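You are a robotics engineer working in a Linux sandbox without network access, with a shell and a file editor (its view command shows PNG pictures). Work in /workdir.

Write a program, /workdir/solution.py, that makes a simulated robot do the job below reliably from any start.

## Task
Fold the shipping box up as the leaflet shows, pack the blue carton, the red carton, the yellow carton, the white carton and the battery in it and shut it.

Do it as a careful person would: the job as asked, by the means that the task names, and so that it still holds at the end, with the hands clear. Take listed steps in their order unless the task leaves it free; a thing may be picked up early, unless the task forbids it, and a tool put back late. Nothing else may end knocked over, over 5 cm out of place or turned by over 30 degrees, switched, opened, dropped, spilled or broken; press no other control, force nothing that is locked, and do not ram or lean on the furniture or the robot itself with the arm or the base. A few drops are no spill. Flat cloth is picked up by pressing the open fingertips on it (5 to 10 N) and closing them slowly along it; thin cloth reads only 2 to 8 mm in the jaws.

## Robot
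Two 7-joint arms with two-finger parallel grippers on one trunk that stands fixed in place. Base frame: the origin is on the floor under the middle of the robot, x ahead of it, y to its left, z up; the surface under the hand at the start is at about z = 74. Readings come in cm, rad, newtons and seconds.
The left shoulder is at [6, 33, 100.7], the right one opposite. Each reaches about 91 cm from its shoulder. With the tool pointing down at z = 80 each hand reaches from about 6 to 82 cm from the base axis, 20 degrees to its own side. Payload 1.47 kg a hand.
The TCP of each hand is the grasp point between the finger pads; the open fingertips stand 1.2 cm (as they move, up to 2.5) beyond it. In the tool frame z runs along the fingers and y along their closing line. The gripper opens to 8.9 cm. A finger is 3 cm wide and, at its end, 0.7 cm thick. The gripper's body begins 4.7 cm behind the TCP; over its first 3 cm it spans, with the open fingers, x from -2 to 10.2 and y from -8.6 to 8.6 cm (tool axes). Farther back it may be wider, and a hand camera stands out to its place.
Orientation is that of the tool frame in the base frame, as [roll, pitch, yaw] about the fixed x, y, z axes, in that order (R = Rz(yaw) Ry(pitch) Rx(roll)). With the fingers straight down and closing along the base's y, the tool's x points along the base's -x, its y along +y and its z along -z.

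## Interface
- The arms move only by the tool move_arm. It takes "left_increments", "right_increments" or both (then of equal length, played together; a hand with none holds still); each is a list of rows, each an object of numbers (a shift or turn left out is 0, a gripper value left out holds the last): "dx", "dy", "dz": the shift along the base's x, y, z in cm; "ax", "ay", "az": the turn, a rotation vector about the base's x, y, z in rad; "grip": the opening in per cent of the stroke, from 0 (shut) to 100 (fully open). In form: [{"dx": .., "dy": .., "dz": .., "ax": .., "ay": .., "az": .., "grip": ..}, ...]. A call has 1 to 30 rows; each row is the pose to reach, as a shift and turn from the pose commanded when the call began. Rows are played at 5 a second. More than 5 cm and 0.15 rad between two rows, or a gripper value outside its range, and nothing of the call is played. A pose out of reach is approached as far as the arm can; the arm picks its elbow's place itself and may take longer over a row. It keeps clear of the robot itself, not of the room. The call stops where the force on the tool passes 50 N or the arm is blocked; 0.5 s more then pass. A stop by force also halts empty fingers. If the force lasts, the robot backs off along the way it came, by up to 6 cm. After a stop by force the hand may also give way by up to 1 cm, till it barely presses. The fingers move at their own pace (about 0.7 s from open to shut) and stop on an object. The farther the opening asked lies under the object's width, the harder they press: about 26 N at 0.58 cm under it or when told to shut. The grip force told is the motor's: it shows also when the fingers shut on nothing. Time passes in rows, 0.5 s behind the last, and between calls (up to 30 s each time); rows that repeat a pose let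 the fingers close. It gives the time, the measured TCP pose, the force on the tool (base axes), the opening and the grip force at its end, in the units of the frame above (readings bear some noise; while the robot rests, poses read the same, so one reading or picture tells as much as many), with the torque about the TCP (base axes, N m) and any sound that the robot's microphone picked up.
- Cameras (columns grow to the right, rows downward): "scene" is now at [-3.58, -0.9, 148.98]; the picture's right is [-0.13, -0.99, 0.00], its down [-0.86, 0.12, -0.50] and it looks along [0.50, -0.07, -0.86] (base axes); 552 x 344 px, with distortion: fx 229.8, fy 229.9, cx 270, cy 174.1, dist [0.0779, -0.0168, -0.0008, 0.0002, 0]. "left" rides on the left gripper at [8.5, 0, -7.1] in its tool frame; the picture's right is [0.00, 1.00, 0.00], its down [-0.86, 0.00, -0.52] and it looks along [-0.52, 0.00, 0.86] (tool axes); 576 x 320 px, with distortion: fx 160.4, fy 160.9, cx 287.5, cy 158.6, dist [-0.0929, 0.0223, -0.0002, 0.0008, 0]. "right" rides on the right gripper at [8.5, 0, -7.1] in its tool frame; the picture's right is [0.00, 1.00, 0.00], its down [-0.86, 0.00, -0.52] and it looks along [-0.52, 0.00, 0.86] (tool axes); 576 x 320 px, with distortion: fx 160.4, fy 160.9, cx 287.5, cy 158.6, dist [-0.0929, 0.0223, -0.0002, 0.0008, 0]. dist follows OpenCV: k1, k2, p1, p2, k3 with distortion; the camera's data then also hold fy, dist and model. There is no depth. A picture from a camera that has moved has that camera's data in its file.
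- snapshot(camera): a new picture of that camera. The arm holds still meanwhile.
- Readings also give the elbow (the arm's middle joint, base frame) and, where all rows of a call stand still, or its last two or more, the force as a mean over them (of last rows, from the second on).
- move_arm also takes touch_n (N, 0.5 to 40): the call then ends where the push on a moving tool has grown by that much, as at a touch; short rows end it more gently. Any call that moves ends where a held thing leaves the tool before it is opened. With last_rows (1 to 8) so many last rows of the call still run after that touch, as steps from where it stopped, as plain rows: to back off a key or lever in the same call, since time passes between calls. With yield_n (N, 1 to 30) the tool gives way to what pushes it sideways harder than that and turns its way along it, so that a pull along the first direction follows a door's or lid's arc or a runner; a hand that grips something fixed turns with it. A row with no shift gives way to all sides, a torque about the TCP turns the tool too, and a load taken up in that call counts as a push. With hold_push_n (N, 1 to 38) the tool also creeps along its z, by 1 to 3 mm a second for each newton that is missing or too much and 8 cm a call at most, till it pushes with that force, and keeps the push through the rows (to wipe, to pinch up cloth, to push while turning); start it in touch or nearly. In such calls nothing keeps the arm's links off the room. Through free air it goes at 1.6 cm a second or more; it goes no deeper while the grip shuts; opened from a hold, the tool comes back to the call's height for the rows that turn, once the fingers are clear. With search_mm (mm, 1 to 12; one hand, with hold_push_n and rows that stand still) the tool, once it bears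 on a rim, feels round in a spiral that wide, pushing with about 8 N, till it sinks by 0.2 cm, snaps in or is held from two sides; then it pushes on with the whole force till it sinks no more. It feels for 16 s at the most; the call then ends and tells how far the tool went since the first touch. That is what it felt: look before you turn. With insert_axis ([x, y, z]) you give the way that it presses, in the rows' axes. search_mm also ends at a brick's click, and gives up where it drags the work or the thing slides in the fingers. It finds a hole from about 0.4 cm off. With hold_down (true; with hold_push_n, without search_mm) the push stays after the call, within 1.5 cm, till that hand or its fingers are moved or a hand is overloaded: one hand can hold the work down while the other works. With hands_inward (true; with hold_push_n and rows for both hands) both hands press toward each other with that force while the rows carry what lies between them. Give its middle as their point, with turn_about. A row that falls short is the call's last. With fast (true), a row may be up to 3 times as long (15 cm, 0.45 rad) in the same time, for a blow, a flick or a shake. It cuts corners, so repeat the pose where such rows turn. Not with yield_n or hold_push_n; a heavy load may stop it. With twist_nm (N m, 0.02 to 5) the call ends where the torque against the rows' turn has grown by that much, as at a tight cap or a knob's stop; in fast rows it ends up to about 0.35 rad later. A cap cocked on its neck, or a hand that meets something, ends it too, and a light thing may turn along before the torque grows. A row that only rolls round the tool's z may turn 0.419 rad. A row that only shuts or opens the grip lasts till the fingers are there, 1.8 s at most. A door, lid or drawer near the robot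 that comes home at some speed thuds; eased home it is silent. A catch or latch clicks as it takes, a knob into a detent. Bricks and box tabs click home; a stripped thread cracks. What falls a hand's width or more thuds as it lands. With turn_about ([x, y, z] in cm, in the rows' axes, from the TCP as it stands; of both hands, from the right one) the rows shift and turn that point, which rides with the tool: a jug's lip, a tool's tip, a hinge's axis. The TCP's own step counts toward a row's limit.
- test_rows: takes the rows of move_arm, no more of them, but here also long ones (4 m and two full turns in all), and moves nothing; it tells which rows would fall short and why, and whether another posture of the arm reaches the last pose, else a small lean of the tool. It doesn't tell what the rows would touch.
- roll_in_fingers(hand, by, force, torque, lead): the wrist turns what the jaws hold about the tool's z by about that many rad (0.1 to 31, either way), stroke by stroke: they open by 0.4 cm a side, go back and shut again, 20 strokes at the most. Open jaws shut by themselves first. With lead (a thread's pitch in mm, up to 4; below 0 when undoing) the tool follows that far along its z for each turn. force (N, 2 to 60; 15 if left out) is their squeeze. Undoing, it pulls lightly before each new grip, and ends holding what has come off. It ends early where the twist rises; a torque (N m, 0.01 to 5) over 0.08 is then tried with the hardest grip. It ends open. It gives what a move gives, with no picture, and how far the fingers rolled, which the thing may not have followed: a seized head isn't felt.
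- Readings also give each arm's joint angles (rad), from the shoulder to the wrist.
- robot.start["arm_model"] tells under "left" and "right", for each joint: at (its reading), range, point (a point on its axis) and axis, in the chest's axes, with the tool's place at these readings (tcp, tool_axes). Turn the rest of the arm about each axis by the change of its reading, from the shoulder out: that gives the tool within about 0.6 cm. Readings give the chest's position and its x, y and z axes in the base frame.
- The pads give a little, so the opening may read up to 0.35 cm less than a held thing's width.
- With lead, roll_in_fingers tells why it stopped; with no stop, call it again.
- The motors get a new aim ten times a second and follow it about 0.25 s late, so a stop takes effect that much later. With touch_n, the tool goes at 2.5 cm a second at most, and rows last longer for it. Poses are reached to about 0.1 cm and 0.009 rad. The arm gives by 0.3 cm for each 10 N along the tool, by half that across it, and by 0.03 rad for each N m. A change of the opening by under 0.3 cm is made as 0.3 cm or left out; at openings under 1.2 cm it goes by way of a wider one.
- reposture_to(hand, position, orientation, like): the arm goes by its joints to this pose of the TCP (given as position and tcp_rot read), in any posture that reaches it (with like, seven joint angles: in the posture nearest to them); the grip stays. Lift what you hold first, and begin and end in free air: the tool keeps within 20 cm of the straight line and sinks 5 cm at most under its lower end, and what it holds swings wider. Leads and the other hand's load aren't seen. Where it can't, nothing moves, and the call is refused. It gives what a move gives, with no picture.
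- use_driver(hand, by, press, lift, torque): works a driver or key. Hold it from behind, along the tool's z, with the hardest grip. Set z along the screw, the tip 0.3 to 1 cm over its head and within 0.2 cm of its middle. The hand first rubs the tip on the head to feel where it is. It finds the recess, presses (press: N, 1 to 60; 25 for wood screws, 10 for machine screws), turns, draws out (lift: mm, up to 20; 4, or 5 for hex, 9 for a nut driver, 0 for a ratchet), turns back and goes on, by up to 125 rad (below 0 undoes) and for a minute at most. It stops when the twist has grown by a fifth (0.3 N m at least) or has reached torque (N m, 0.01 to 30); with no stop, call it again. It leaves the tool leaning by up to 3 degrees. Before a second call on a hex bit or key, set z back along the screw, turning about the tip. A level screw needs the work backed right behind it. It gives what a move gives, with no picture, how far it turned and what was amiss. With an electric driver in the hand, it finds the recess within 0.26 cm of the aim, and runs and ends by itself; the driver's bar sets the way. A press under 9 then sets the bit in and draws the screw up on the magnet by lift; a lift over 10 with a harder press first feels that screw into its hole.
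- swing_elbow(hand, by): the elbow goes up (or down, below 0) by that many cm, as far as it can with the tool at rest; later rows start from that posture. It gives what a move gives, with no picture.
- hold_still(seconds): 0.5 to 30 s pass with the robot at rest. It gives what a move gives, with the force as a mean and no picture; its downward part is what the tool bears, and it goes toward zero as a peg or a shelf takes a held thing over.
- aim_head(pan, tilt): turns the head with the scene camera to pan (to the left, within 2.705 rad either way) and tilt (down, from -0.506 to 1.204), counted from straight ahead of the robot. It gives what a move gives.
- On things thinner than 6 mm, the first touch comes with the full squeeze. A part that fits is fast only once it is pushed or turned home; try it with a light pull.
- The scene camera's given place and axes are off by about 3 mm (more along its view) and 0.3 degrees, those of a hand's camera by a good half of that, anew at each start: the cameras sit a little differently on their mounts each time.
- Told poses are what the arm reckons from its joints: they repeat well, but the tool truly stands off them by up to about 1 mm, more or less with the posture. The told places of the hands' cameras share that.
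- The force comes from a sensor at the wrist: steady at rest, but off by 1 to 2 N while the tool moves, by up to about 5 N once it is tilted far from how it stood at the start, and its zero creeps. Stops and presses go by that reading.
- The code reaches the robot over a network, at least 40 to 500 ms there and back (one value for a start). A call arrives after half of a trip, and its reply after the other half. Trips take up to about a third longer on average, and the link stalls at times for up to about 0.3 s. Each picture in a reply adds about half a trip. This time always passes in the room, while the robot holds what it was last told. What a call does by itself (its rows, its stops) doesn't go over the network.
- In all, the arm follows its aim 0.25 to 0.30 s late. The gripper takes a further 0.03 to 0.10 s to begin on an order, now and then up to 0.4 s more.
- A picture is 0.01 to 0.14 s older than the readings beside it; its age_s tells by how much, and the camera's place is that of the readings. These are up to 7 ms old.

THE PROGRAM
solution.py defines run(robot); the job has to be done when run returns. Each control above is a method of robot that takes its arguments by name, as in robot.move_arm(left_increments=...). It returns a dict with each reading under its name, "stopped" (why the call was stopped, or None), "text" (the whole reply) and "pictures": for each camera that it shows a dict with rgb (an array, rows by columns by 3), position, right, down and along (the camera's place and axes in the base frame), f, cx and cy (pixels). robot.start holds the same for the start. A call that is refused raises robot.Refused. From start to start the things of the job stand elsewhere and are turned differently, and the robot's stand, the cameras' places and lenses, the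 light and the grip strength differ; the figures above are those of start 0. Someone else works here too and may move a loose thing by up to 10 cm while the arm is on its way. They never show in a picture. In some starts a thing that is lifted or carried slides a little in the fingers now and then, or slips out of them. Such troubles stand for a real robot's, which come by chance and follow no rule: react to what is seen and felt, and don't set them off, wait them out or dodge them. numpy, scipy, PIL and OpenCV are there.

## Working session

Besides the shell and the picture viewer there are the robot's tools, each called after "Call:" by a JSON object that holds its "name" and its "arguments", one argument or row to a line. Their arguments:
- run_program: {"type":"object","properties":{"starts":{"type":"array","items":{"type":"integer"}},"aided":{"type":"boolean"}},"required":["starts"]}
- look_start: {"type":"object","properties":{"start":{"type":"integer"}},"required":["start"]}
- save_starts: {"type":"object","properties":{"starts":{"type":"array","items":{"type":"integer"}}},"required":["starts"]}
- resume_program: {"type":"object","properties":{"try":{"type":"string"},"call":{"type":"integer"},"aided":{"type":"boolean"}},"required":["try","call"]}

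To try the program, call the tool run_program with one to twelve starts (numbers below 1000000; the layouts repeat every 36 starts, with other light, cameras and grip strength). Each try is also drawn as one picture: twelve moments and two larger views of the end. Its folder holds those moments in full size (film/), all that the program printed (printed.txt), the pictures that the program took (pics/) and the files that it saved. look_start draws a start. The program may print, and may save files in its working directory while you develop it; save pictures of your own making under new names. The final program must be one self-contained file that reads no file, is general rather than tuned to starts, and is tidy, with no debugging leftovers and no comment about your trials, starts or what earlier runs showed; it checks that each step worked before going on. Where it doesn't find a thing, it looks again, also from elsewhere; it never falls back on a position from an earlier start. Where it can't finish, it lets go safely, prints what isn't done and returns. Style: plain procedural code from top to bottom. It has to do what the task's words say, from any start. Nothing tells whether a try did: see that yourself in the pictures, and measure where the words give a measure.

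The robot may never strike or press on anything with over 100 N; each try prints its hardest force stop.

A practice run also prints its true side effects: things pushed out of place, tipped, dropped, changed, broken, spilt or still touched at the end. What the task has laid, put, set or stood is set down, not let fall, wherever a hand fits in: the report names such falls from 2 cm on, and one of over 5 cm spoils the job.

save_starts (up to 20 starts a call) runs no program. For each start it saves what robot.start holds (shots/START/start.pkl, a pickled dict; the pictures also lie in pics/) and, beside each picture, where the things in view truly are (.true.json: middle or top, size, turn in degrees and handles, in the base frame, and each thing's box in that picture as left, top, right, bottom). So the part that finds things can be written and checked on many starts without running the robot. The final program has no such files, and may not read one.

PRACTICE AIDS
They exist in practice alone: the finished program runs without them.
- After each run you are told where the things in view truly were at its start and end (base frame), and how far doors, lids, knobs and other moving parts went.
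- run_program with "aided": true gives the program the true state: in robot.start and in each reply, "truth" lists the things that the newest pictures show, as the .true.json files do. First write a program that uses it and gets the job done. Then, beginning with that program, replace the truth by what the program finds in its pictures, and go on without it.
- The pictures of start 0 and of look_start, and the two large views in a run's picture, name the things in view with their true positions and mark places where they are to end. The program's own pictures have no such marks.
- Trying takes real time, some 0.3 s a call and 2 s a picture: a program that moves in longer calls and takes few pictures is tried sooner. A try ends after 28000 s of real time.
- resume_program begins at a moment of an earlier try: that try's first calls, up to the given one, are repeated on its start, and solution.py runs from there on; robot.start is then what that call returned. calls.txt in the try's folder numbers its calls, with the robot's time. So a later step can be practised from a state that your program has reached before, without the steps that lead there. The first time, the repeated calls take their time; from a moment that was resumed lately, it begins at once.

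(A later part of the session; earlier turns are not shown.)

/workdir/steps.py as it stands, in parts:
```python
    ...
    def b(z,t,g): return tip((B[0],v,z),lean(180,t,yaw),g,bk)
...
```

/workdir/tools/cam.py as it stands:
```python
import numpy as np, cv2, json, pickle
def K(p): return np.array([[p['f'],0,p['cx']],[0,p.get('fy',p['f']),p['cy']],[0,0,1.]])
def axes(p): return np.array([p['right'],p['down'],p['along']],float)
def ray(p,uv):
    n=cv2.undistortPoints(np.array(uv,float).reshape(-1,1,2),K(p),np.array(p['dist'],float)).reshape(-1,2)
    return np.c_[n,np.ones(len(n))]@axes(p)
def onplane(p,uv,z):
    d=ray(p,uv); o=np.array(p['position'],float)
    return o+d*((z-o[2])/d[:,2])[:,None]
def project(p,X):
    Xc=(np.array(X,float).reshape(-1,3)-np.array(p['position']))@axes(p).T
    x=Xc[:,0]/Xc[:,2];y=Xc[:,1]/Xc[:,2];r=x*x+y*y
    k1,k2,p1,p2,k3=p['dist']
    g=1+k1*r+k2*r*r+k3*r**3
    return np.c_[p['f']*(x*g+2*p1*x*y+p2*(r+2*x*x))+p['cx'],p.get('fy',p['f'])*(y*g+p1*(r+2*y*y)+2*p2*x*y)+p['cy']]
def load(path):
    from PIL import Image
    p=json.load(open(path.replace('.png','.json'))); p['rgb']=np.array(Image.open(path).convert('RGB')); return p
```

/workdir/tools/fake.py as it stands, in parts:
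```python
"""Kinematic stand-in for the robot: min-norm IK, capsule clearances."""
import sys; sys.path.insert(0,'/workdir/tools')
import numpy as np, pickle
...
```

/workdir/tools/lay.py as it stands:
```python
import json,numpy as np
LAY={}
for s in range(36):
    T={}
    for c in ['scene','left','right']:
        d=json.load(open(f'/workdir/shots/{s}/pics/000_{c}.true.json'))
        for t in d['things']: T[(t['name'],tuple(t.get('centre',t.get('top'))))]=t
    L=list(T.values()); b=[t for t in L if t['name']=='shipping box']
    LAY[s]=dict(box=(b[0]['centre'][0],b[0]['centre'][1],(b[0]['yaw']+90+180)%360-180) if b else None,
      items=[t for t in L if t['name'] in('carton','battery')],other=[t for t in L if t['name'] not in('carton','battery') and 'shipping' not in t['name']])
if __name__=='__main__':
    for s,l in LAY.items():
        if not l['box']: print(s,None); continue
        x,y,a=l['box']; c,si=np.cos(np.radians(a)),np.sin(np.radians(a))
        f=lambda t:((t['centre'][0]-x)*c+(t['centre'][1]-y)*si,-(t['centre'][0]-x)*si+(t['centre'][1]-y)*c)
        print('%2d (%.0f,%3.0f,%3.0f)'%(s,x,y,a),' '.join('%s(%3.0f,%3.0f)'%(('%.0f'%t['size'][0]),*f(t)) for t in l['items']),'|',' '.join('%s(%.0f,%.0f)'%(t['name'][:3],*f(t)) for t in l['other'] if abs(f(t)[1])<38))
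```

View /tmp/m.png

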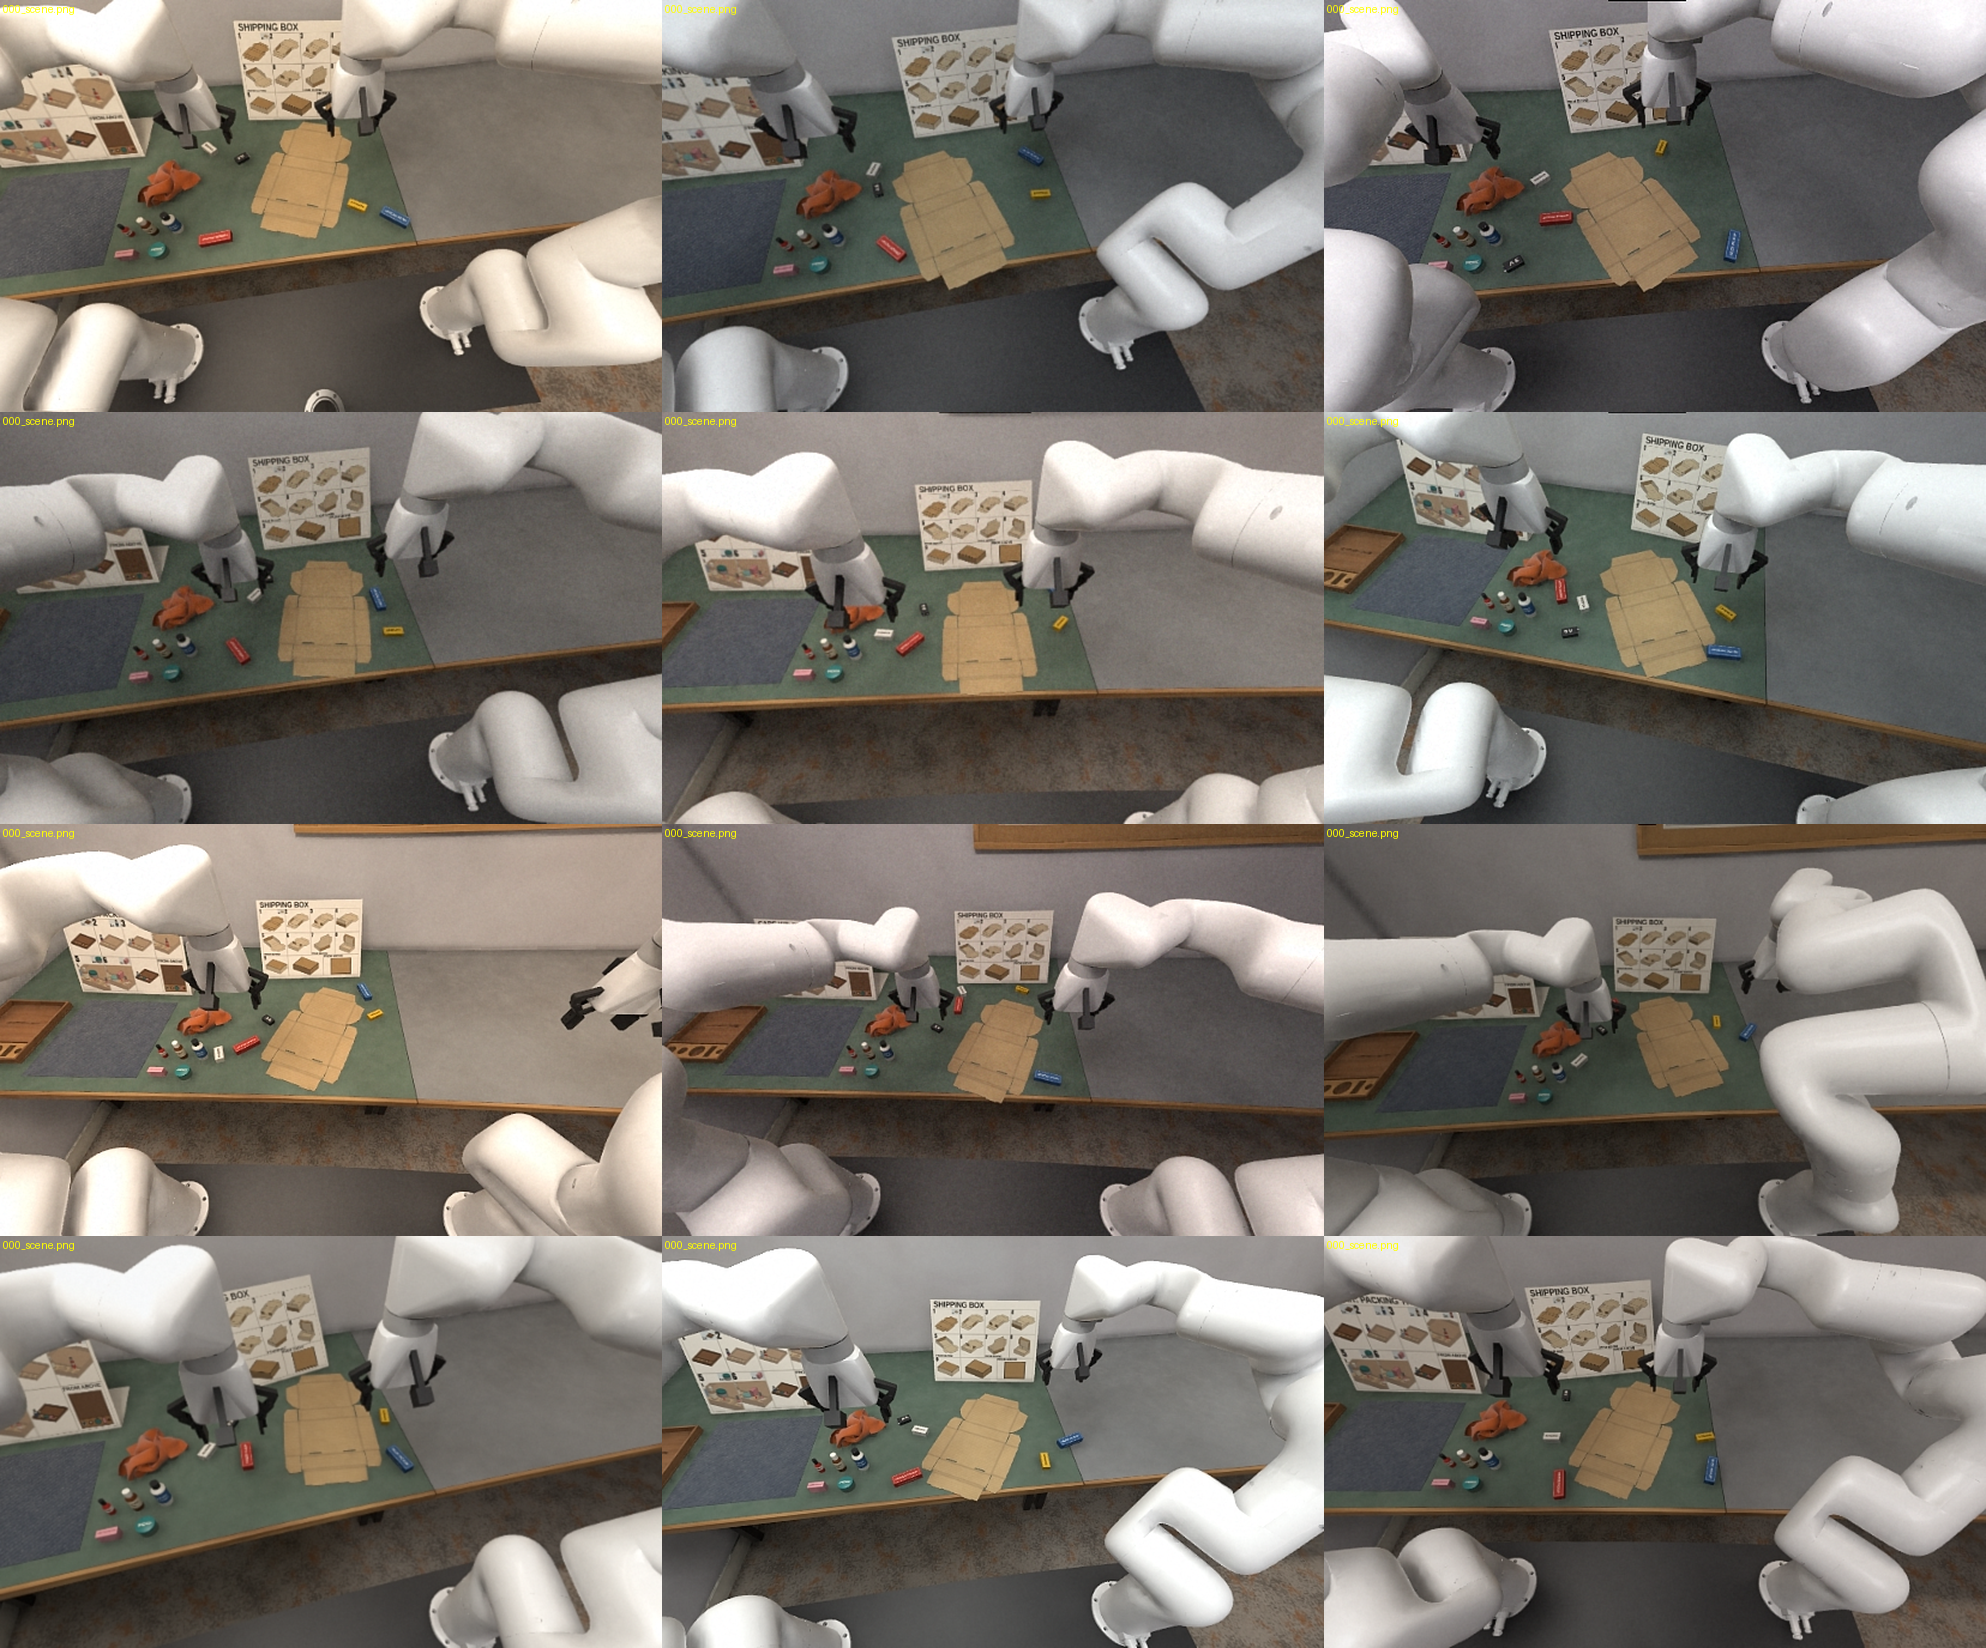

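```bash
cd /workdir; cat > tools/room.py <<'EOF'
import sys; sys.path.insert(0,'/workdir/tools')
from lay import *
def frame(s):
    """room frame: origin at the polish bottle, x away from the robot"""
    for t in LAY[s]['other']:
        ref={'polish bottle':(0,0),'pick tin':(-7,3.5),'oil bottle':(0,6.5),'lube bottle':(0,12.5),'fret eraser':(-7,11.5)}.get(t['name'])
        if ref:
            a=np.radians((t['yaw']+45)%90-45); R=np.array([[np.cos(a),-np.sin(a)],[np.sin(a),np.cos(a)]])
            return np.array(t['centre'][:2])-R@ref,R,np.degrees(a)
if __name__=='__main__':
    for s in range(36):
        f=frame(s)
        if f is None: print(s,None); continue
        o,R,a=f; b=LAY[s]['box']; print(s,o.round(1),round(a),'box',(R.T@(np.array(b[:2])-o)).round(1),round(b[2]-a),' '.join(str((R.T@(np.array(t['centre'][:2])-o)).round().astype(int)) for t in LAY[s]['items']))
EOF
python3 tools/room.py; python3 - <<'EOF'
import sys; sys.path.insert(0,'/workdir/tools')
from cam import *; from room import *
from PIL import Image
ims=[]
for s in (5,18,9):
    p=load(f'/workdir/shots/{s}/pics/000_scene.png'); o,R,a=frame(s); sc=8
    X,Y=np.meshgrid(np.arange(80,-25,-1/sc),np.arange(50,-80,-1/sc),indexing='ij')
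    P=np.c_[np.c_[X.ravel(),Y.ravel()]@R.T+o,np.full(X.size,74)]
    uv=project(p,P).reshape(X.shape+(2,)).astype(np.float32); im=cv2.remap(p['rgb'],uv[...,0],uv[...,1],cv2.INTER_CUBIC)
    for x in range(-20,80,10): cv2.putText(im,str(x),(0,(80-x)*sc+4),0,0.5,(255,255,0)); cv2.line(im,(30,(80-x)*sc),(1040,(80-x)*sc),(255,255,0),1)
    for y in range(-70,50,10): cv2.putText(im,str(y),((50-y)*sc,12),0,0.5,(255,255,0)); cv2.line(im,((50-y)*sc,15),((50-y)*sc,840),(255,255,0),1)
    ims.append(im); print(p['position'],R.T@(np.array(p['position'][:2])-o))
Image.fromarray(np.hstack(ims[:2])).save('/tmp/m.png')
EOF
```

```text
0 [39.2 37. ] 0 box [ 10.4 -37.7] -20 [ -5 -64] [ -5 -11] [  0 -54] [30 -7] [ 24 -18]
1 [39.2 32. ] 0 box [  0.  -32.3] 15 [ 22 -61] [ -5 -14] [  6 -60] [24 -9] [ 16 -10]
2 [39.2 37. ] 0 box [  1.7 -38.1] 28 [ -7 -63] [  5 -16] [ 30 -48] [ 20 -10] [-8 -6]
3 [44.2 32. ] 0 box [  4.  -40.1] -9 [ 12 -59] [ -2 -14] [ -2 -60] [ 19 -18] [ 26 -22]
4 [39.2 37. ] 0 box [ 11.3 -31.5] -6 [  0 -55] [  8 -12] [ 15 -54] [ 23 -12] [ 34 -13]
5 [54.2 37. ] 0 box [  3.5 -39.4] 2 [ 29 -63] [  3 -16] [ 10 -63] [ 7 -7] [ 18 -18]
6 [44.2 47. ] 0 box [  4.6 -39.3] -10 [ 22 -68] [ 10 -14] [  0 -61] [22 -9] [ 19 -23]
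7 [44.2 47. ] 0 box [  5.4 -37.8] 29 [ -3 -58] [ 9 -6] [ 11 -57] [  6 -14] [ -5 -14]
8 [39.2 37. ] 0 box [  4.5 -37. ] 2 [ -7 -68] [  2 -19] [  5 -56] [ 8 -6] [ 18 -11]
9 [49.2 42. ] 0 box [  7.2 -35.8] -20 [ 34 -56] [  5 -14] [ 21 -59] [ 0 -5] [ 17 -19]
10 [49.2 37. ] 0 box [  2.5 -38. ] -20 [ -7 -56] [ 27 -22] [ 38 -50] [ 36 -23] [ 14 -15]
11 [49.2 37. ] 0 box [  8.3 -38.7] -1 [  1 -58] [ -4 -19] [ 17 -59] [ -3 -11] [ 22 -21]
12 [44.2 42. ] 0 box [  1.1 -33.8] -3 [ 10 -61] [ -1 -16] [ 28 -55] [ 24 -12] [-3 -7]
13 [44.2 27. ] 0 box [ 10.3 -41.2] 15 [ 17 -68] [ 34 -17] [ 23 -57] [ 6 -5] [ 21 -12]
14 [44.2 37. ] 0 box [  7.7 -39.6] -18 [  6 -62] [  3 -17] [ -8 -62] [-2 -9] [ 21 -22]
15 [49.2 47. ] 0 box [  4.3 -38.3] 21 [ -2 -61] [ 27 -10] [ 15 -59] [ 14 -14] [ 2 -8]
16 [49.2 27. ] 0 box [ 11.9 -46.6] -8 [ -2 -64] [  9 -21] [ 15 -65] [ 14 -11] [ 23 -18]
17 [44.2 37. ] 0 box [  7.2 -31.4] -12 [  8 -56] [  9 -12] [ 19 -60] [ 6 -5] [ 23 -14]
18 [54.2 32. ] 0 box [  2.6 -35.6] -28 [  3 -69] [ -6 -14] [ -5 -59] [ 13 -18] [ 19 -11]
19 [49.2 47. ] 0 box [  7.8 -39. ] -9 [  1 -59] [ -8 -11] [ 16 -58] [ 28 -13] [ 20 -20]
20 [39.2 27. ] 0 box [  5.5 -38.8] -10 [ -2 -61] [  2 -15] [  9 -62] [ 22 -10] [ 25 -25]
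21 None
22 [39.2 37. ] 0 box [  7.3 -37.1] 19 [ 16 -56] [-8 -9] [  3 -64] [10 -8] [ 24 -13]
23 None
24 [44.2 27. ] 0 box [  5.5 -38.6] 2 [  4 -60] [ -7 -17] [ -8 -58] [ 15 -16] [  7 -18]
25 [44.2 32. ] 0 box [  6.8 -37. ] -39 [ -1 -58] [ 12 -15] [ 21 -69] [ 22 -21] [-4 -9]
26 [39.2 32. ] 0 box [  3.6 -38.5] -5 [ 24 -60] [  0 -14] [ 12 -59] [12 -9] [27 -4]
27 [44.2 37. ] 0 box [  1.6 -37.6] -3 [ -3 -64] [  0 -11] [ 11 -64] [ 15 -19] [ 14 -13]
28 [54.2 37. ] 0 box [  3.7 -37. ] 1 [ 12 -57] [  3 -11] [  3 -65] [ 10 -16] [ 25 -16]
29 [44.2 42. ] 0 box [  2.2 -38.2] -9 [  3 -65] [ -3 -18] [ -8 -58] [ 26 -16] [ 15 -22]
30 [39.2 32. ] 0 box [  6.9 -37.1] -1 [  8 -59] [ -3 -16] [ 21 -56] [  9 -12] [ 19 -11]
31 [39.2 37. ] 0 box [  8.6 -41.8] 19 [ 18 -68] [ -6 -19] [ 23 -58] [28 -6] [  6 -13]
32 [39.2 32. ] 0 box [  6.  -41.6] 15 [ 13 -60] [ -5 -16] [ 28 -64] [  6 -21] [  9 -13]
33 [49.2 32. ] 0 box [  7.2 -40.2] 16 [ 34 -60] [ -5 -20] [ 19 -60] [ 15 -18] [  4 -21]
34 [39.2 42. ] 0 box [ 11.1 -35.7] -34 [ -4 -60] [26 -7] [ 14 -61] [ 19 -17] [ -7 -24]
35 [49.2 42. ] 0 box [  6.5 -35.7] -32 [  1 -58] [ 0 -9] [ 26 -64] [  8 -10] [ 20 -14]
[-2.3, -0.26, 150.52] [-56.5  -37.26]
[-2.61, -0.88, 150.12] [-56.81 -32.88]
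[-2.51, 0.24, 150.19] [-51.71 -41.76]
```

View /tmp/m.png

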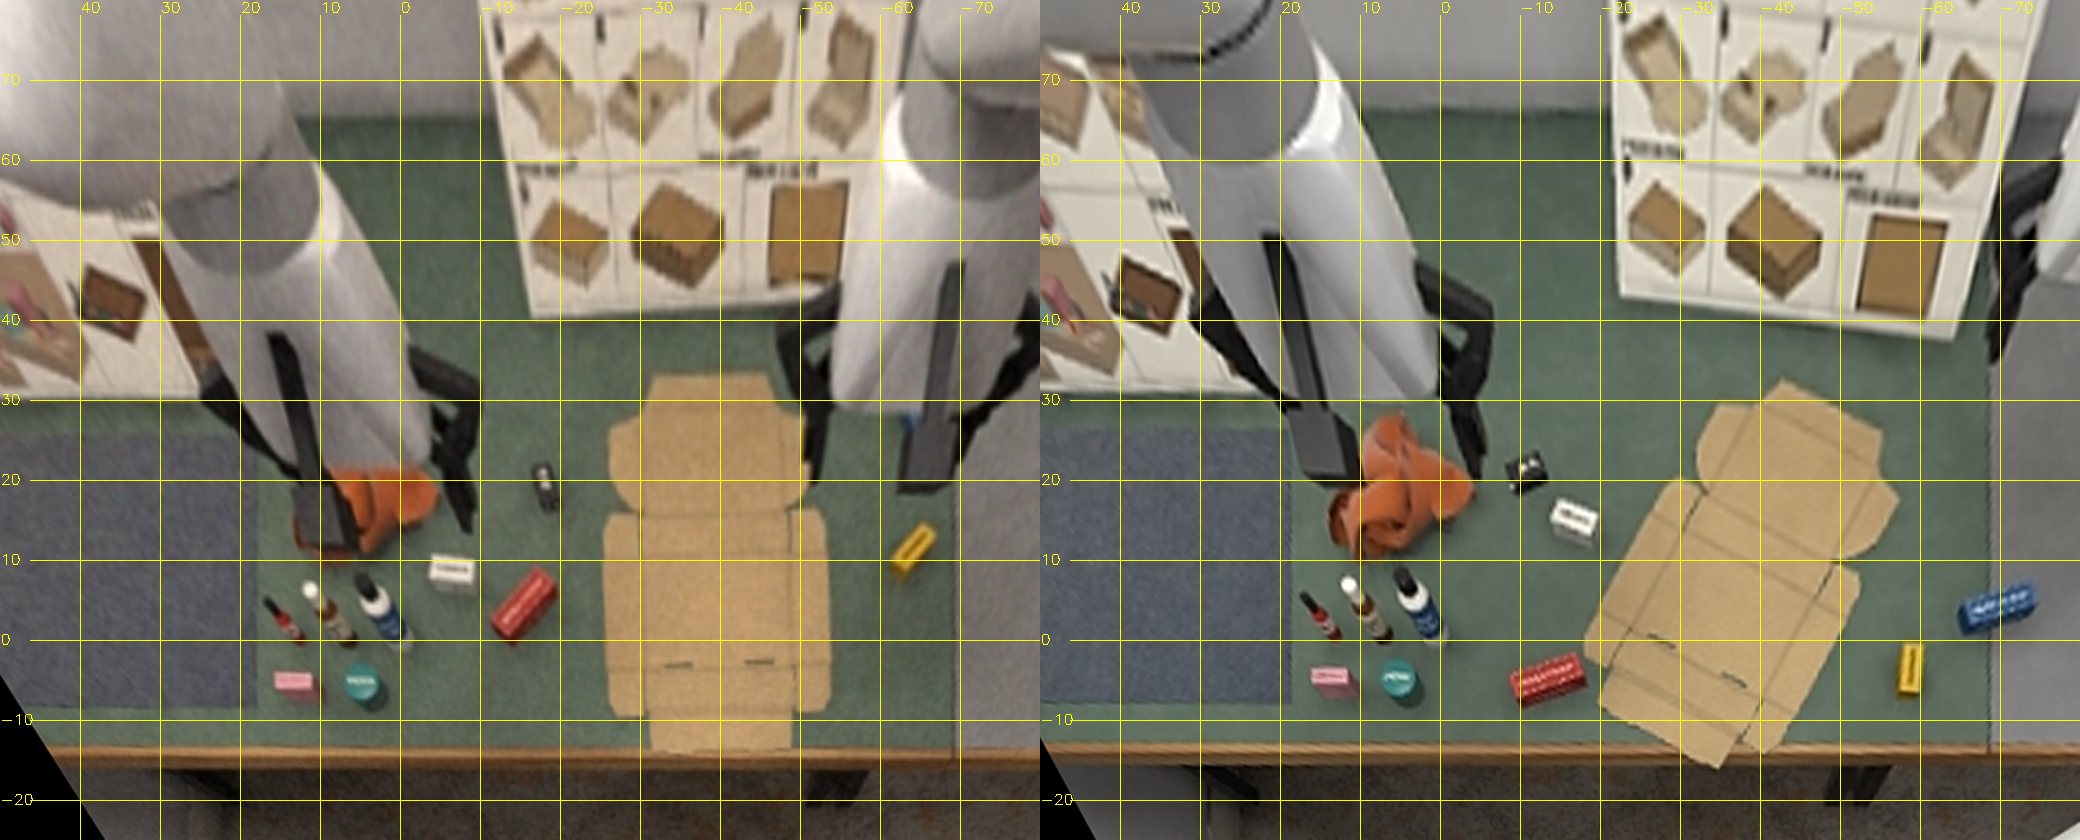

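```bash
cd /workdir; for r in 023 029 031 033 034; do echo "#### $r"; sed -n '/^def run/,$p' runs/${r}_start26/solution.py; done; cut -c1-170 runs/023_start26/printed.txt | head -50
```

```text
#### 023
def run(robot):
  try:
    begin(robot); setbox((43.1,-6.3),-5)
    side(1); ear(1,-1)
    hold(1,2,1.5); ear(-1,-1); look('scene')
    front(-1); look('scene')
  except SystemExit: pass
#### 029
def run(robot):
  try:
    begin(robot); setbox((43.6,-6.5),-5.5)
    front(-1); look('scene')
  except SystemExit: pass
#### 031
def run(robot):
  try:
    begin(robot); setbox((43.6,-6.4),-5.5)
    roll(-1); look('scene')
  except SystemExit: pass
#### 033
def run(robot):
  try:
    begin(robot); setbox((43.7,-6.3),-5.5); S['grip']['right']=0
    s=-1
    h=HAND[s]; o=HAND[-s]; R=lean(-90*s,35); v=-6.5*s
    p,Q=S['cmd'][o]
    move({o:[(p,Q,35),(p+Z*8,Q,35),tip((-3,v*1.3,10),R),tip((-6.6,v,8),R),tip((-6.6,v,6),R)]}); rep(o,'over')
    for z in (5,4.6,4.2,3.9):
        move({o:[tip((-6.6,v,z+0.2),R),tip((-6.6,v,z),R)]}); rep(o,'press'); look(h)
    p,Q=S['cmd'][h]
    for d in (0.4,0.8):
        move({h:[(p-Z*d,Q,0)]*2}); rep(h,'down'); rep(o); look(h)
    move({h:[(p-Z*0.8,Q,14)]*2}); rep(o,'eased'); rep(h); look(h)
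    move({h:[(p-Z*0.8,Q,0)]*2}); rep(o,'shut'); rep(h); look(h)
    move({h:[(p-Z*1.2,Q,0)]*2}); rep(o,'down'); rep(h); look(h)
    move({h:[(p,Q,35)]*2+[(p+Z*8,Q,35)]}); look(h)
    move({o:tip((-6.6,v*1.3,10),R)}); look(h,'rest',True)
  except SystemExit: pass
#### 034
def run(robot):
  try:
    begin(robot); look('right','',True)
    away(1); grip_front(-1); ear(1,1); away(1); leave(-1)
    grip_front(1); ear(-1,1); back(-1); look('scene')
  except SystemExit: pass
[ 0.14 13.98 -0.02] [-1.93 11.68 11.3 ]
[ 0.1  13.97  0.03] [ 1.29 10.55  1.8 ]
[ 0.13 13.91  0.53] [ 1.84 10.   -0.5 ]
  box[43.1, -6.3, 74.1] -5/0  : ls=6 rbe=-1 rfe=-1 rs=79
lifted l [ 0.2 12.3  3.6] F [-3.7 12.1  7.5] g 6.27 t 56.0
  box[43.1, -6.3, 74.1] -5/0  : ls=47 rbe=-1 rfe=-1 rs=79
folded l [0.1 6.7 2.7] F [-0.5  4.5  2. ] g 0.0 t 71.0
  box[43.1, -6.3, 74.1] -5/0  : lbe=-3 lfe=-3 ls=136 rbe=-1 rfe=-1 rs=79
  box[43.2, -6.3, 74.1] -5/0  rest: lbe=-1 lfe=-1 ls=80 rbe=-1 rfe=-1 rs=79
pinched l [-1.5  7.6  2.4] F [0.5 0.2 0.2] g 1.76 t 85.5
  box[43.4, -6.4, 74.1] -6/0  : lbe=-1 lfe=166 ls=89 rbe=-1 rfe=-1 rs=79
  box[43.4, -6.4, 74.1] -6/0  rest: lbe=-1 lfe=97 ls=80 rbe=-1 rfe=-1 rs=79
   NOTE stopped in row 4 (left hand): the force on the tool passed its limit at 50 N (the readings are from after the stop); the commanded pose is now the measured one
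hold l [2.1 1.6 0.3] F [-4.5  2.5 16.2] g 0.0 t 92.9
pinched r [-1.8 -8.   2.3] F [-0.   0.1  0.1] g 1.76 t 103.6
  box[43.5, -6.5, 74.1] -5/0  : lbe=-1 lfe=97 ls=80 rbe=-1 rfe=168 rs=86
  box[43.5, -6.5, 74.1] -5/0  rest: lbe=-1 lfe=97 ls=80 rbe=-1 rfe=97 rs=80
  box[43.5, -6.5, 74.1] -5/0  : lbe=-1 lfe=97 ls=80 rbe=-1 rfe=97 rs=80
[-17.43  -0.2    0.03] [-10.52  -1.32  18.1 ]
[-17.23  -0.22   0.06] [-7.55  1.45  5.7 ]
[-16.76  -0.33   1.4 ] [-0.31  0.07 -0.3 ]
  box[43.6, -6.5, 74.1] -5/0  : iw=1 lbe=-1 lfe=97 ls=80 rbe=-1 rfe=97 rs=80 wt=1
lifted r [-15.   -0.4   5.5] F [-0.7  0.2 -0.4] g 6.02 t 120.5
  box[43.6, -6.5, 74.1] -5/0  : iw=1 lbe=-1 lfe=97 ls=80 rbe=-1 rfe=97 rs=80 wt=1
```

```bash
cd /workdir; for r in 029 031 033 034; do echo "#### $r"; cut -c1-170 runs/${r}_start26/printed.txt | head -40; done
```

```text
#### 029
brace l [2.2 1.6 0.3] F [-0.2  1.5 21.3] g 0.0 t 123.6
[-17.17   0.14   0.07] [-9.31  0.71  0.8 ]
lifted r [-12.5   0.1   7.1] F [-2.8 -0.1 -0.1] g 6.08 t 134.1
  box[43.7, -6.5, 74.1] -5/0  : fw=45 iw=9 lbe=-1 lfe=97 ls=80 rbe=-1 rfe=97 rs=80 wt=11
clamp l [2.2 9.4 0.4] F [-2.1  1.3  6.8] g 0.29 t 140.3
  box[43.4, -6.3, 74.1] -5/0  : fw=18 lbe=-1 lfe=97 ls=92 rfe=97 rs=79 wt=1
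up r [-8.3 -1.4  9.2] F [-2.  -0.4 -1. ] g 0.0 t 145.9
  box[43.6, -6.4, 74.2] -5/0  : fw=81 iw=6 lbe=-1 lfe=97 ls=92 rfe=97 rs=79 wt=7
20 r [-6.3 -1.4  9.6] F [-1.8 -0.2  1. ] g 1.44 t 148.1
  box[43.6, -6.4, 74.1] -5/0  : fw=91 iw=7 lbe=-1 lfe=97 ls=92 rfe=97 rs=79 wt=9
40 r [-5.  -1.3  8.7] F [-2.3 -0.4  3.7] g 2.91 t 150.3
  box[43.6, -6.4, 74.1] -5/0  : fw=91 iw=13 lbe=-1 lfe=103 ls=92 rfe=97 rs=79 wt=21
60 r [-4.3 -1.4  7.4] F [-0.9  0.3  4.2] g 3.78 t 152.6
  box[43.6, -6.4, 74.1] -5/0  : fw=91 iw=13 lbe=-1 lfe=106 ls=92 rfe=97 rs=79 wt=39
80 r [-4.1 -1.3  6.4] F [0.5 0.2 6. ] g 3.84 t 154.8
  box[43.6, -6.4, 74.1] -5/0  : fw=91 iw=18 lbe=-1 lfe=104 ls=92 rfe=99 rs=82 wt=51
100 r [-4.2 -1.3  5.4] F [0.2 0.1 4.6] g 3.58 t 157.6
  box[43.6, -6.4, 74.1] -5/0  : fw=89 iw=18 lbe=-1 lfe=97 ls=92 rfe=98 rs=85 wt=69
120 r [-4.2 -1.3  4.5] F [-1.3 -1.   8.1] g 3.26 t 159.8
  box[43.6, -6.4, 74.1] -5/0  : fw=89 iw=33 lbe=-1 lfe=97 ls=92 rfe=97 rs=88 wt=75
140 r [-4.5 -1.3  3.4] F [0.2 0.1 3.7] g 2.82 t 162.0
  box[43.6, -6.4, 74.1] -5/0  : fw=90 iw=38 lbe=-1 lfe=95 ls=92 rfe=93 rs=90 wt=92
160 r [-5.1 -1.3  2.6] F [-2.  -0.4  7.8] g 2.18 t 164.8
  box[43.6, -6.4, 74.1] -5/0  : fw=90 iw=53 lbe=-1 lfe=92 ls=92 rfe=91 rs=90 wt=98
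180 r [-5.4 -1.3  2.4] F [-0.3 -4.4 19.2] g 1.92 t 167.2
  box[43.6, -6.4, 74.1] -5/0  : fw=89 iw=61 lbe=-1 lfe=91 ls=92 rfe=90 rs=90 wt=97
pinch r [-6.4 -1.3  2.4] F [-3.2 -7.2 29.4] g 1.92 t 168.8
21.3
  box[43.6, -6.4, 74.1] -5/0  : fw=89 iw=61 lbe=-1 lfe=91 ls=92 rfe=90 rs=90 wt=97
  box[43.4, -6.4, 74.1] -6/0  rest: fw=52 iw=33 lbe=-1 lfe=90 ls=92 rfe=89 rs=80 wt=56
  box[43.4, -6.4, 74.1] -6/0  : fw=52 iw=33 lbe=-1 lfe=90 ls=92 rfe=89 rs=80 wt=56
#### 031
20 r [-6.1 -1.5  9.9] F [-1.9 -0.5  1.2] g 1.31 t 148.1
  box[43.6, -6.4, 74.1] -5/0  : fw=91 iw=7 lbe=-1 lfe=97 ls=92 rfe=97 rs=79 wt=9
40 r [-4.5 -1.5  9.2] F [-2.6 -0.5  2.6] g 3.26 t 150.2
  box[43.6, -6.4, 74.1] -5/0  : fw=91 iw=13 lbe=-1 lfe=106 ls=92 rfe=97 rs=79 wt=21
60 r [-3.2 -1.4  7.9] F [-2.  -0.2  2.5] g 4.51 t 152.6
  box[43.7, -6.4, 74.1] -5/0  : fw=91 iw=13 lbe=-1 lfe=109 ls=92 rfe=98 rs=80 wt=41
80 r [-2.4 -1.5  6.5] F [-0.3  0.7  3.4] g 4.86 t 154.8
  box[43.7, -6.4, 74.1] -5/0  : fw=91 iw=19 lbe=-1 lfe=108 ls=92 rfe=99 rs=83 wt=55
100 r [-2.5 -1.4  5. ] F [-1.2 -0.   5.2] g 4.74 t 157.6
  box[43.7, -6.4, 74.1] -5/0  : fw=91 iw=31 lbe=-1 lfe=97 ls=92 rfe=99 rs=85 wt=63
   NOTE stopped in row 4 (right hand): the held thing left the tool; the commanded pose is now the measured one
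120 r [-3.  -1.4  3.7] F [-0.7  0.1  4.5] g 4.16 t 161.6
  box[43.7, -6.4, 74.1] -5/0  : fw=90 iw=49 lbe=-1 lfe=97 ls=92 rfe=96 rs=87 wt=66
   NOTE stopped in row 4 (right hand): the held thing left the tool; the commanded pose is now the measured one
140 r [-3.9 -1.4  2.8] F [-0.5  0.1  4. ] g 3.39 t 165.5
  box[43.7, -6.4, 74.1] -5/0  : fw=90 iw=66 lbe=-1 lfe=97 ls=92 rfe=93 rs=87 wt=69
   NOTE stopped in row 4 (right hand): the held thing left the tool; the commanded pose is now the measured one
160 r [-5.2 -1.5  1.9] F [-0.6  0.  -0.2] g 2.21 t 169.9
  box[43.6, -6.4, 74.2] -5/0  : fw=89 iw=91 lbe=-1 lfe=90 ls=92 rfe=90 rs=88 wt=68
180 r [-6.1 -1.5  1.8] F [-0.3 -0.5  3.7] g 1.15 t 172.1
  box[43.7, -6.3, 74.2] -5/0  : fw=90 iw=107 lbe=-1 lfe=90 ls=92 rfe=90 rs=88 wt=70
pinch r [-6.8 -1.5  1.7] F [-1.8 -2.3  5.4] g 0.96 t 174.4
19.1
  box[43.7, -6.3, 74.2] -5/0  : fw=90 iw=110 lbe=-1 lfe=90 ls=92 rfe=90 rs=88 wt=70
down r [-6.8 -1.3  1.2] F [-8.2 -4.7 22.5] g 0.96 t 176.7
19.3
  box[43.7, -6.3, 74.2] -5/0  : fw=90 iw=110 lbe=-1 lfe=90 ls=92 rfe=90 rs=88 wt=70
  box[43.6, -6.4, 74.2] -5/0  rest: fw=52 iw=64 lbe=-1 lfe=90 ls=92 rfe=88 rs=80 wt=40
  box[43.6, -6.4, 74.2] -5/0  : fw=52 iw=64 lbe=-1 lfe=90 ls=92 rfe=88 rs=80 wt=40
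#### 033
over l [-6.7  6.5  6. ] F [ 0.6 -0.4  1. ] g 0.0 t 178.9
press l [-6.7  6.4  5.4] F [-2.6  2.2  9. ] g 0.0 t 180.2
  box[43.7, -6.3, 74.1] -5/0  : fw=90.0 iw=110.5 lfe=89.6 ls=91.8 rfe=89.6 rs=88.3 wt=69.6
press l [-6.7  6.4  5.4] F [-6.1  3.7 18.1] g 0.0 t 182.0
  box[43.7, -6.4, 74.1] -5/0  : fw=90.0 iw=110.4 lfe=89.6 ls=91.8 rfe=89.6 rs=88.3 wt=69.6
press l [-6.6  6.4  5.4] F [-9.7  5.6 28.2] g 0.0 t 183.9
  box[43.7, -6.4, 74.1] -5/0  : fw=90.0 iw=109.8 lfe=89.6 ls=91.8 rfe=89.6 rs=88.4 wt=70.3
   NOTE heard: click, click
press l [-6.5  6.4  5.2] F [-10.1   6.1  32.8] g 0.0 t 185.7
  box[43.7, -6.4, 74.1] -6/0  : fw=90.5 iw=98.8 lfe=90.0 ls=91.1 rfe=90.0 rs=88.9 wt=81.7
down r [-6.8 -1.6  1.5] F [ 0.4 -0.3  9.3] g 0.96 t 187.4
 l [-6.5  6.4  5.2] F [-8.4  4.9 30.7] g 0.0 t 187.4
  box[43.7, -6.4, 74.1] -6/0  : fw=90.5 iw=96.4 lfe=90.0 ls=91.1 rfe=90.0 rs=89.0 wt=84.2
down r [-6.8 -1.5  1.5] F [-3.8 -5.5 21.8] g 0.96 t 189.2
 l [-6.5  6.4  5.1] F [-7.1  4.5 28.6] g 0.0 t 189.2
  box[43.7, -6.5, 74.1] -6/0  : fw=90.5 iw=90.9 lfe=90.0 ls=91.1 rfe=90.0 rs=89.2 wt=89.7
   SHORT right [ 0.05 -0.01  0.7 ]
eased l [-6.4  6.4  5.1] F [-6.9  4.3 28.8] g 0.0 t 191.9
 r [-6.8 -1.5  1.5] F [ 0.1  0.1 -0.3] g 1.25 t 191.9
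  box[43.8, -6.5, 74.1] -6/0  : fw=90.5 iw=88.8 lfe=90.9 ls=91.1 rfe=90.1 rs=89.3 wt=90.4
shut l [-6.4  6.4  5.1] F [-5.8  4.  27.8] g 0.0 t 193.9
 r [-6.7 -1.5  1.1] F [-4.6 -6.1 27.3] g 0.96 t 193.9
  box[43.8, -6.5, 74.2] -6/0  : fw=90.5 iw=87.9 lfe=89.9 ls=91.1 rfe=90.0 rs=89.6 wt=92.7
down l [-6.4  6.4  5.1] F [-5.7  4.  27.4] g 0.0 t 195.7
 r [-6.7 -1.4  0.7] F [-4.6 -4.7 28.1] g 0.96 t 195.7
  box[43.8, -6.5, 74.2] -6/0  : fw=90.4 iw=86.8 lfe=89.8 ls=91.1 rfe=89.8 rs=89.7 wt=93.8
   SHORT right [-0.16  0.02 -0.74]
  box[43.9, -6.5, 74.1] -6/0  : fw=90.5 iw=86.7 lfe=90.0 ls=91.0 rs=89.7 wt=93.8
  box[43.5, -6.1, 74.2] -6/0  rest: fw=89.4 iw=85.8 lfe=89.6 ls=91.0 rs=89.7 wt=93.3
#### 034
  box[43.5, -6.1, 74.2] -6/0  : fw=89.4 iw=85.8 lfe=89.6 ls=91.0 rs=89.7 wt=93.3
grip front r [-6.7 -3.5  1.5] F [-3.2 -3.2 12.8] g 0.96 t 207.4
pinched l [1.6 7.5 2.5] F [-0.2  0.1 -0.2] g 1.73 t 218.3
  box[43.6, -6.1, 74.2] -6/0  : fw=90.0 iw=87.5 lbe=165.1 lfe=89.6 ls=91.6 rs=89.7 wt=93.1
  box[43.7, -6.1, 74.2] -6/0  rest: fw=89.8 iw=87.5 lbe=96.7 ls=91.3 rs=89.7 wt=93.1
grip front l [-6.8  3.5  1.5] F [-1.9  2.2  7.2] g 0.96 t 233.7
pinched r [ 1.6 -7.7  2.5] F [-0.5  0.3 -0.2] g 1.76 t 243.8
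  box[43.9, -6.2, 74.2] -6/0  : fw=89.5 iw=89.0 lbe=96.5 ls=91.3 rbe=165.8 rfe=89.6 rs=91.6 wt=91.6
  box[44.0, -6.2, 74.2] -6/0  rest: fw=89.5 iw=89.0 lbe=96.5 ls=91.3 rbe=96.3 rs=90.9 wt=91.6
  box[43.6, -6.3, 76.6] -6/20  tilted: fw=89.5 iw=89.0 lbe=96.5 ls=91.3 rbe=96.2 rs=90.8 wt=91.6
under r [ 18.2 -10.4   2.9] F [ 0.3 -0.7 -0.2] g 0.0 t 252.4
  box[43.6, -6.2, 76.6] -6/20  : fw=89.5 iw=89.0 lbe=96.5 ls=91.3 rbe=96.2 rs=90.8 wt=91.6
down r [ 16.8 -10.4   4.6] F [ 0.6 -1.  -2.1] g 0.0 t 254.8
 l [-6.9  3.4  1.5] F [-0.8  1.3  7. ] g 0.96 t 254.8
  box[44.1, -6.2, 74.5] -6/2  : fw=90.5 iw=89.0 l=8.6 lbe=96.5 ls=91.2 rbe=96.1 rlw=5.9 rs=90.8 wt=91.6
up r [  8.  -11.2   8.2] F [15.7 -8.1  0.8] g 0.0 t 262.9
 l [-7.7  3.6  1.5] F [-12.9   7.   13. ] g 1.09 t 262.9
  box[42.9, -6.5, 74.3] -10/1  : fw=90.5 iw=89.0 l=-31.9 lbe=112.1 ls=91.2 rbe=112.1 rlw=24.4 rs=90.8 wt=91.5
  box[43.9, -6.2, 74.1] -6/0  rest: bw=42.3 fw=89.5 iw=89.1 lbe=96.6 ls=91.2 rbe=96.2 rlw=11.1 rs=90.8 wt=91.5
  box[43.9, -6.2, 74.2] -6/0  : bw=42.2 fw=89.5 iw=89.1 lbe=96.6 ls=91.2 rbe=96.2 rlw=11.1 rs=90.8 wt=91.5
```

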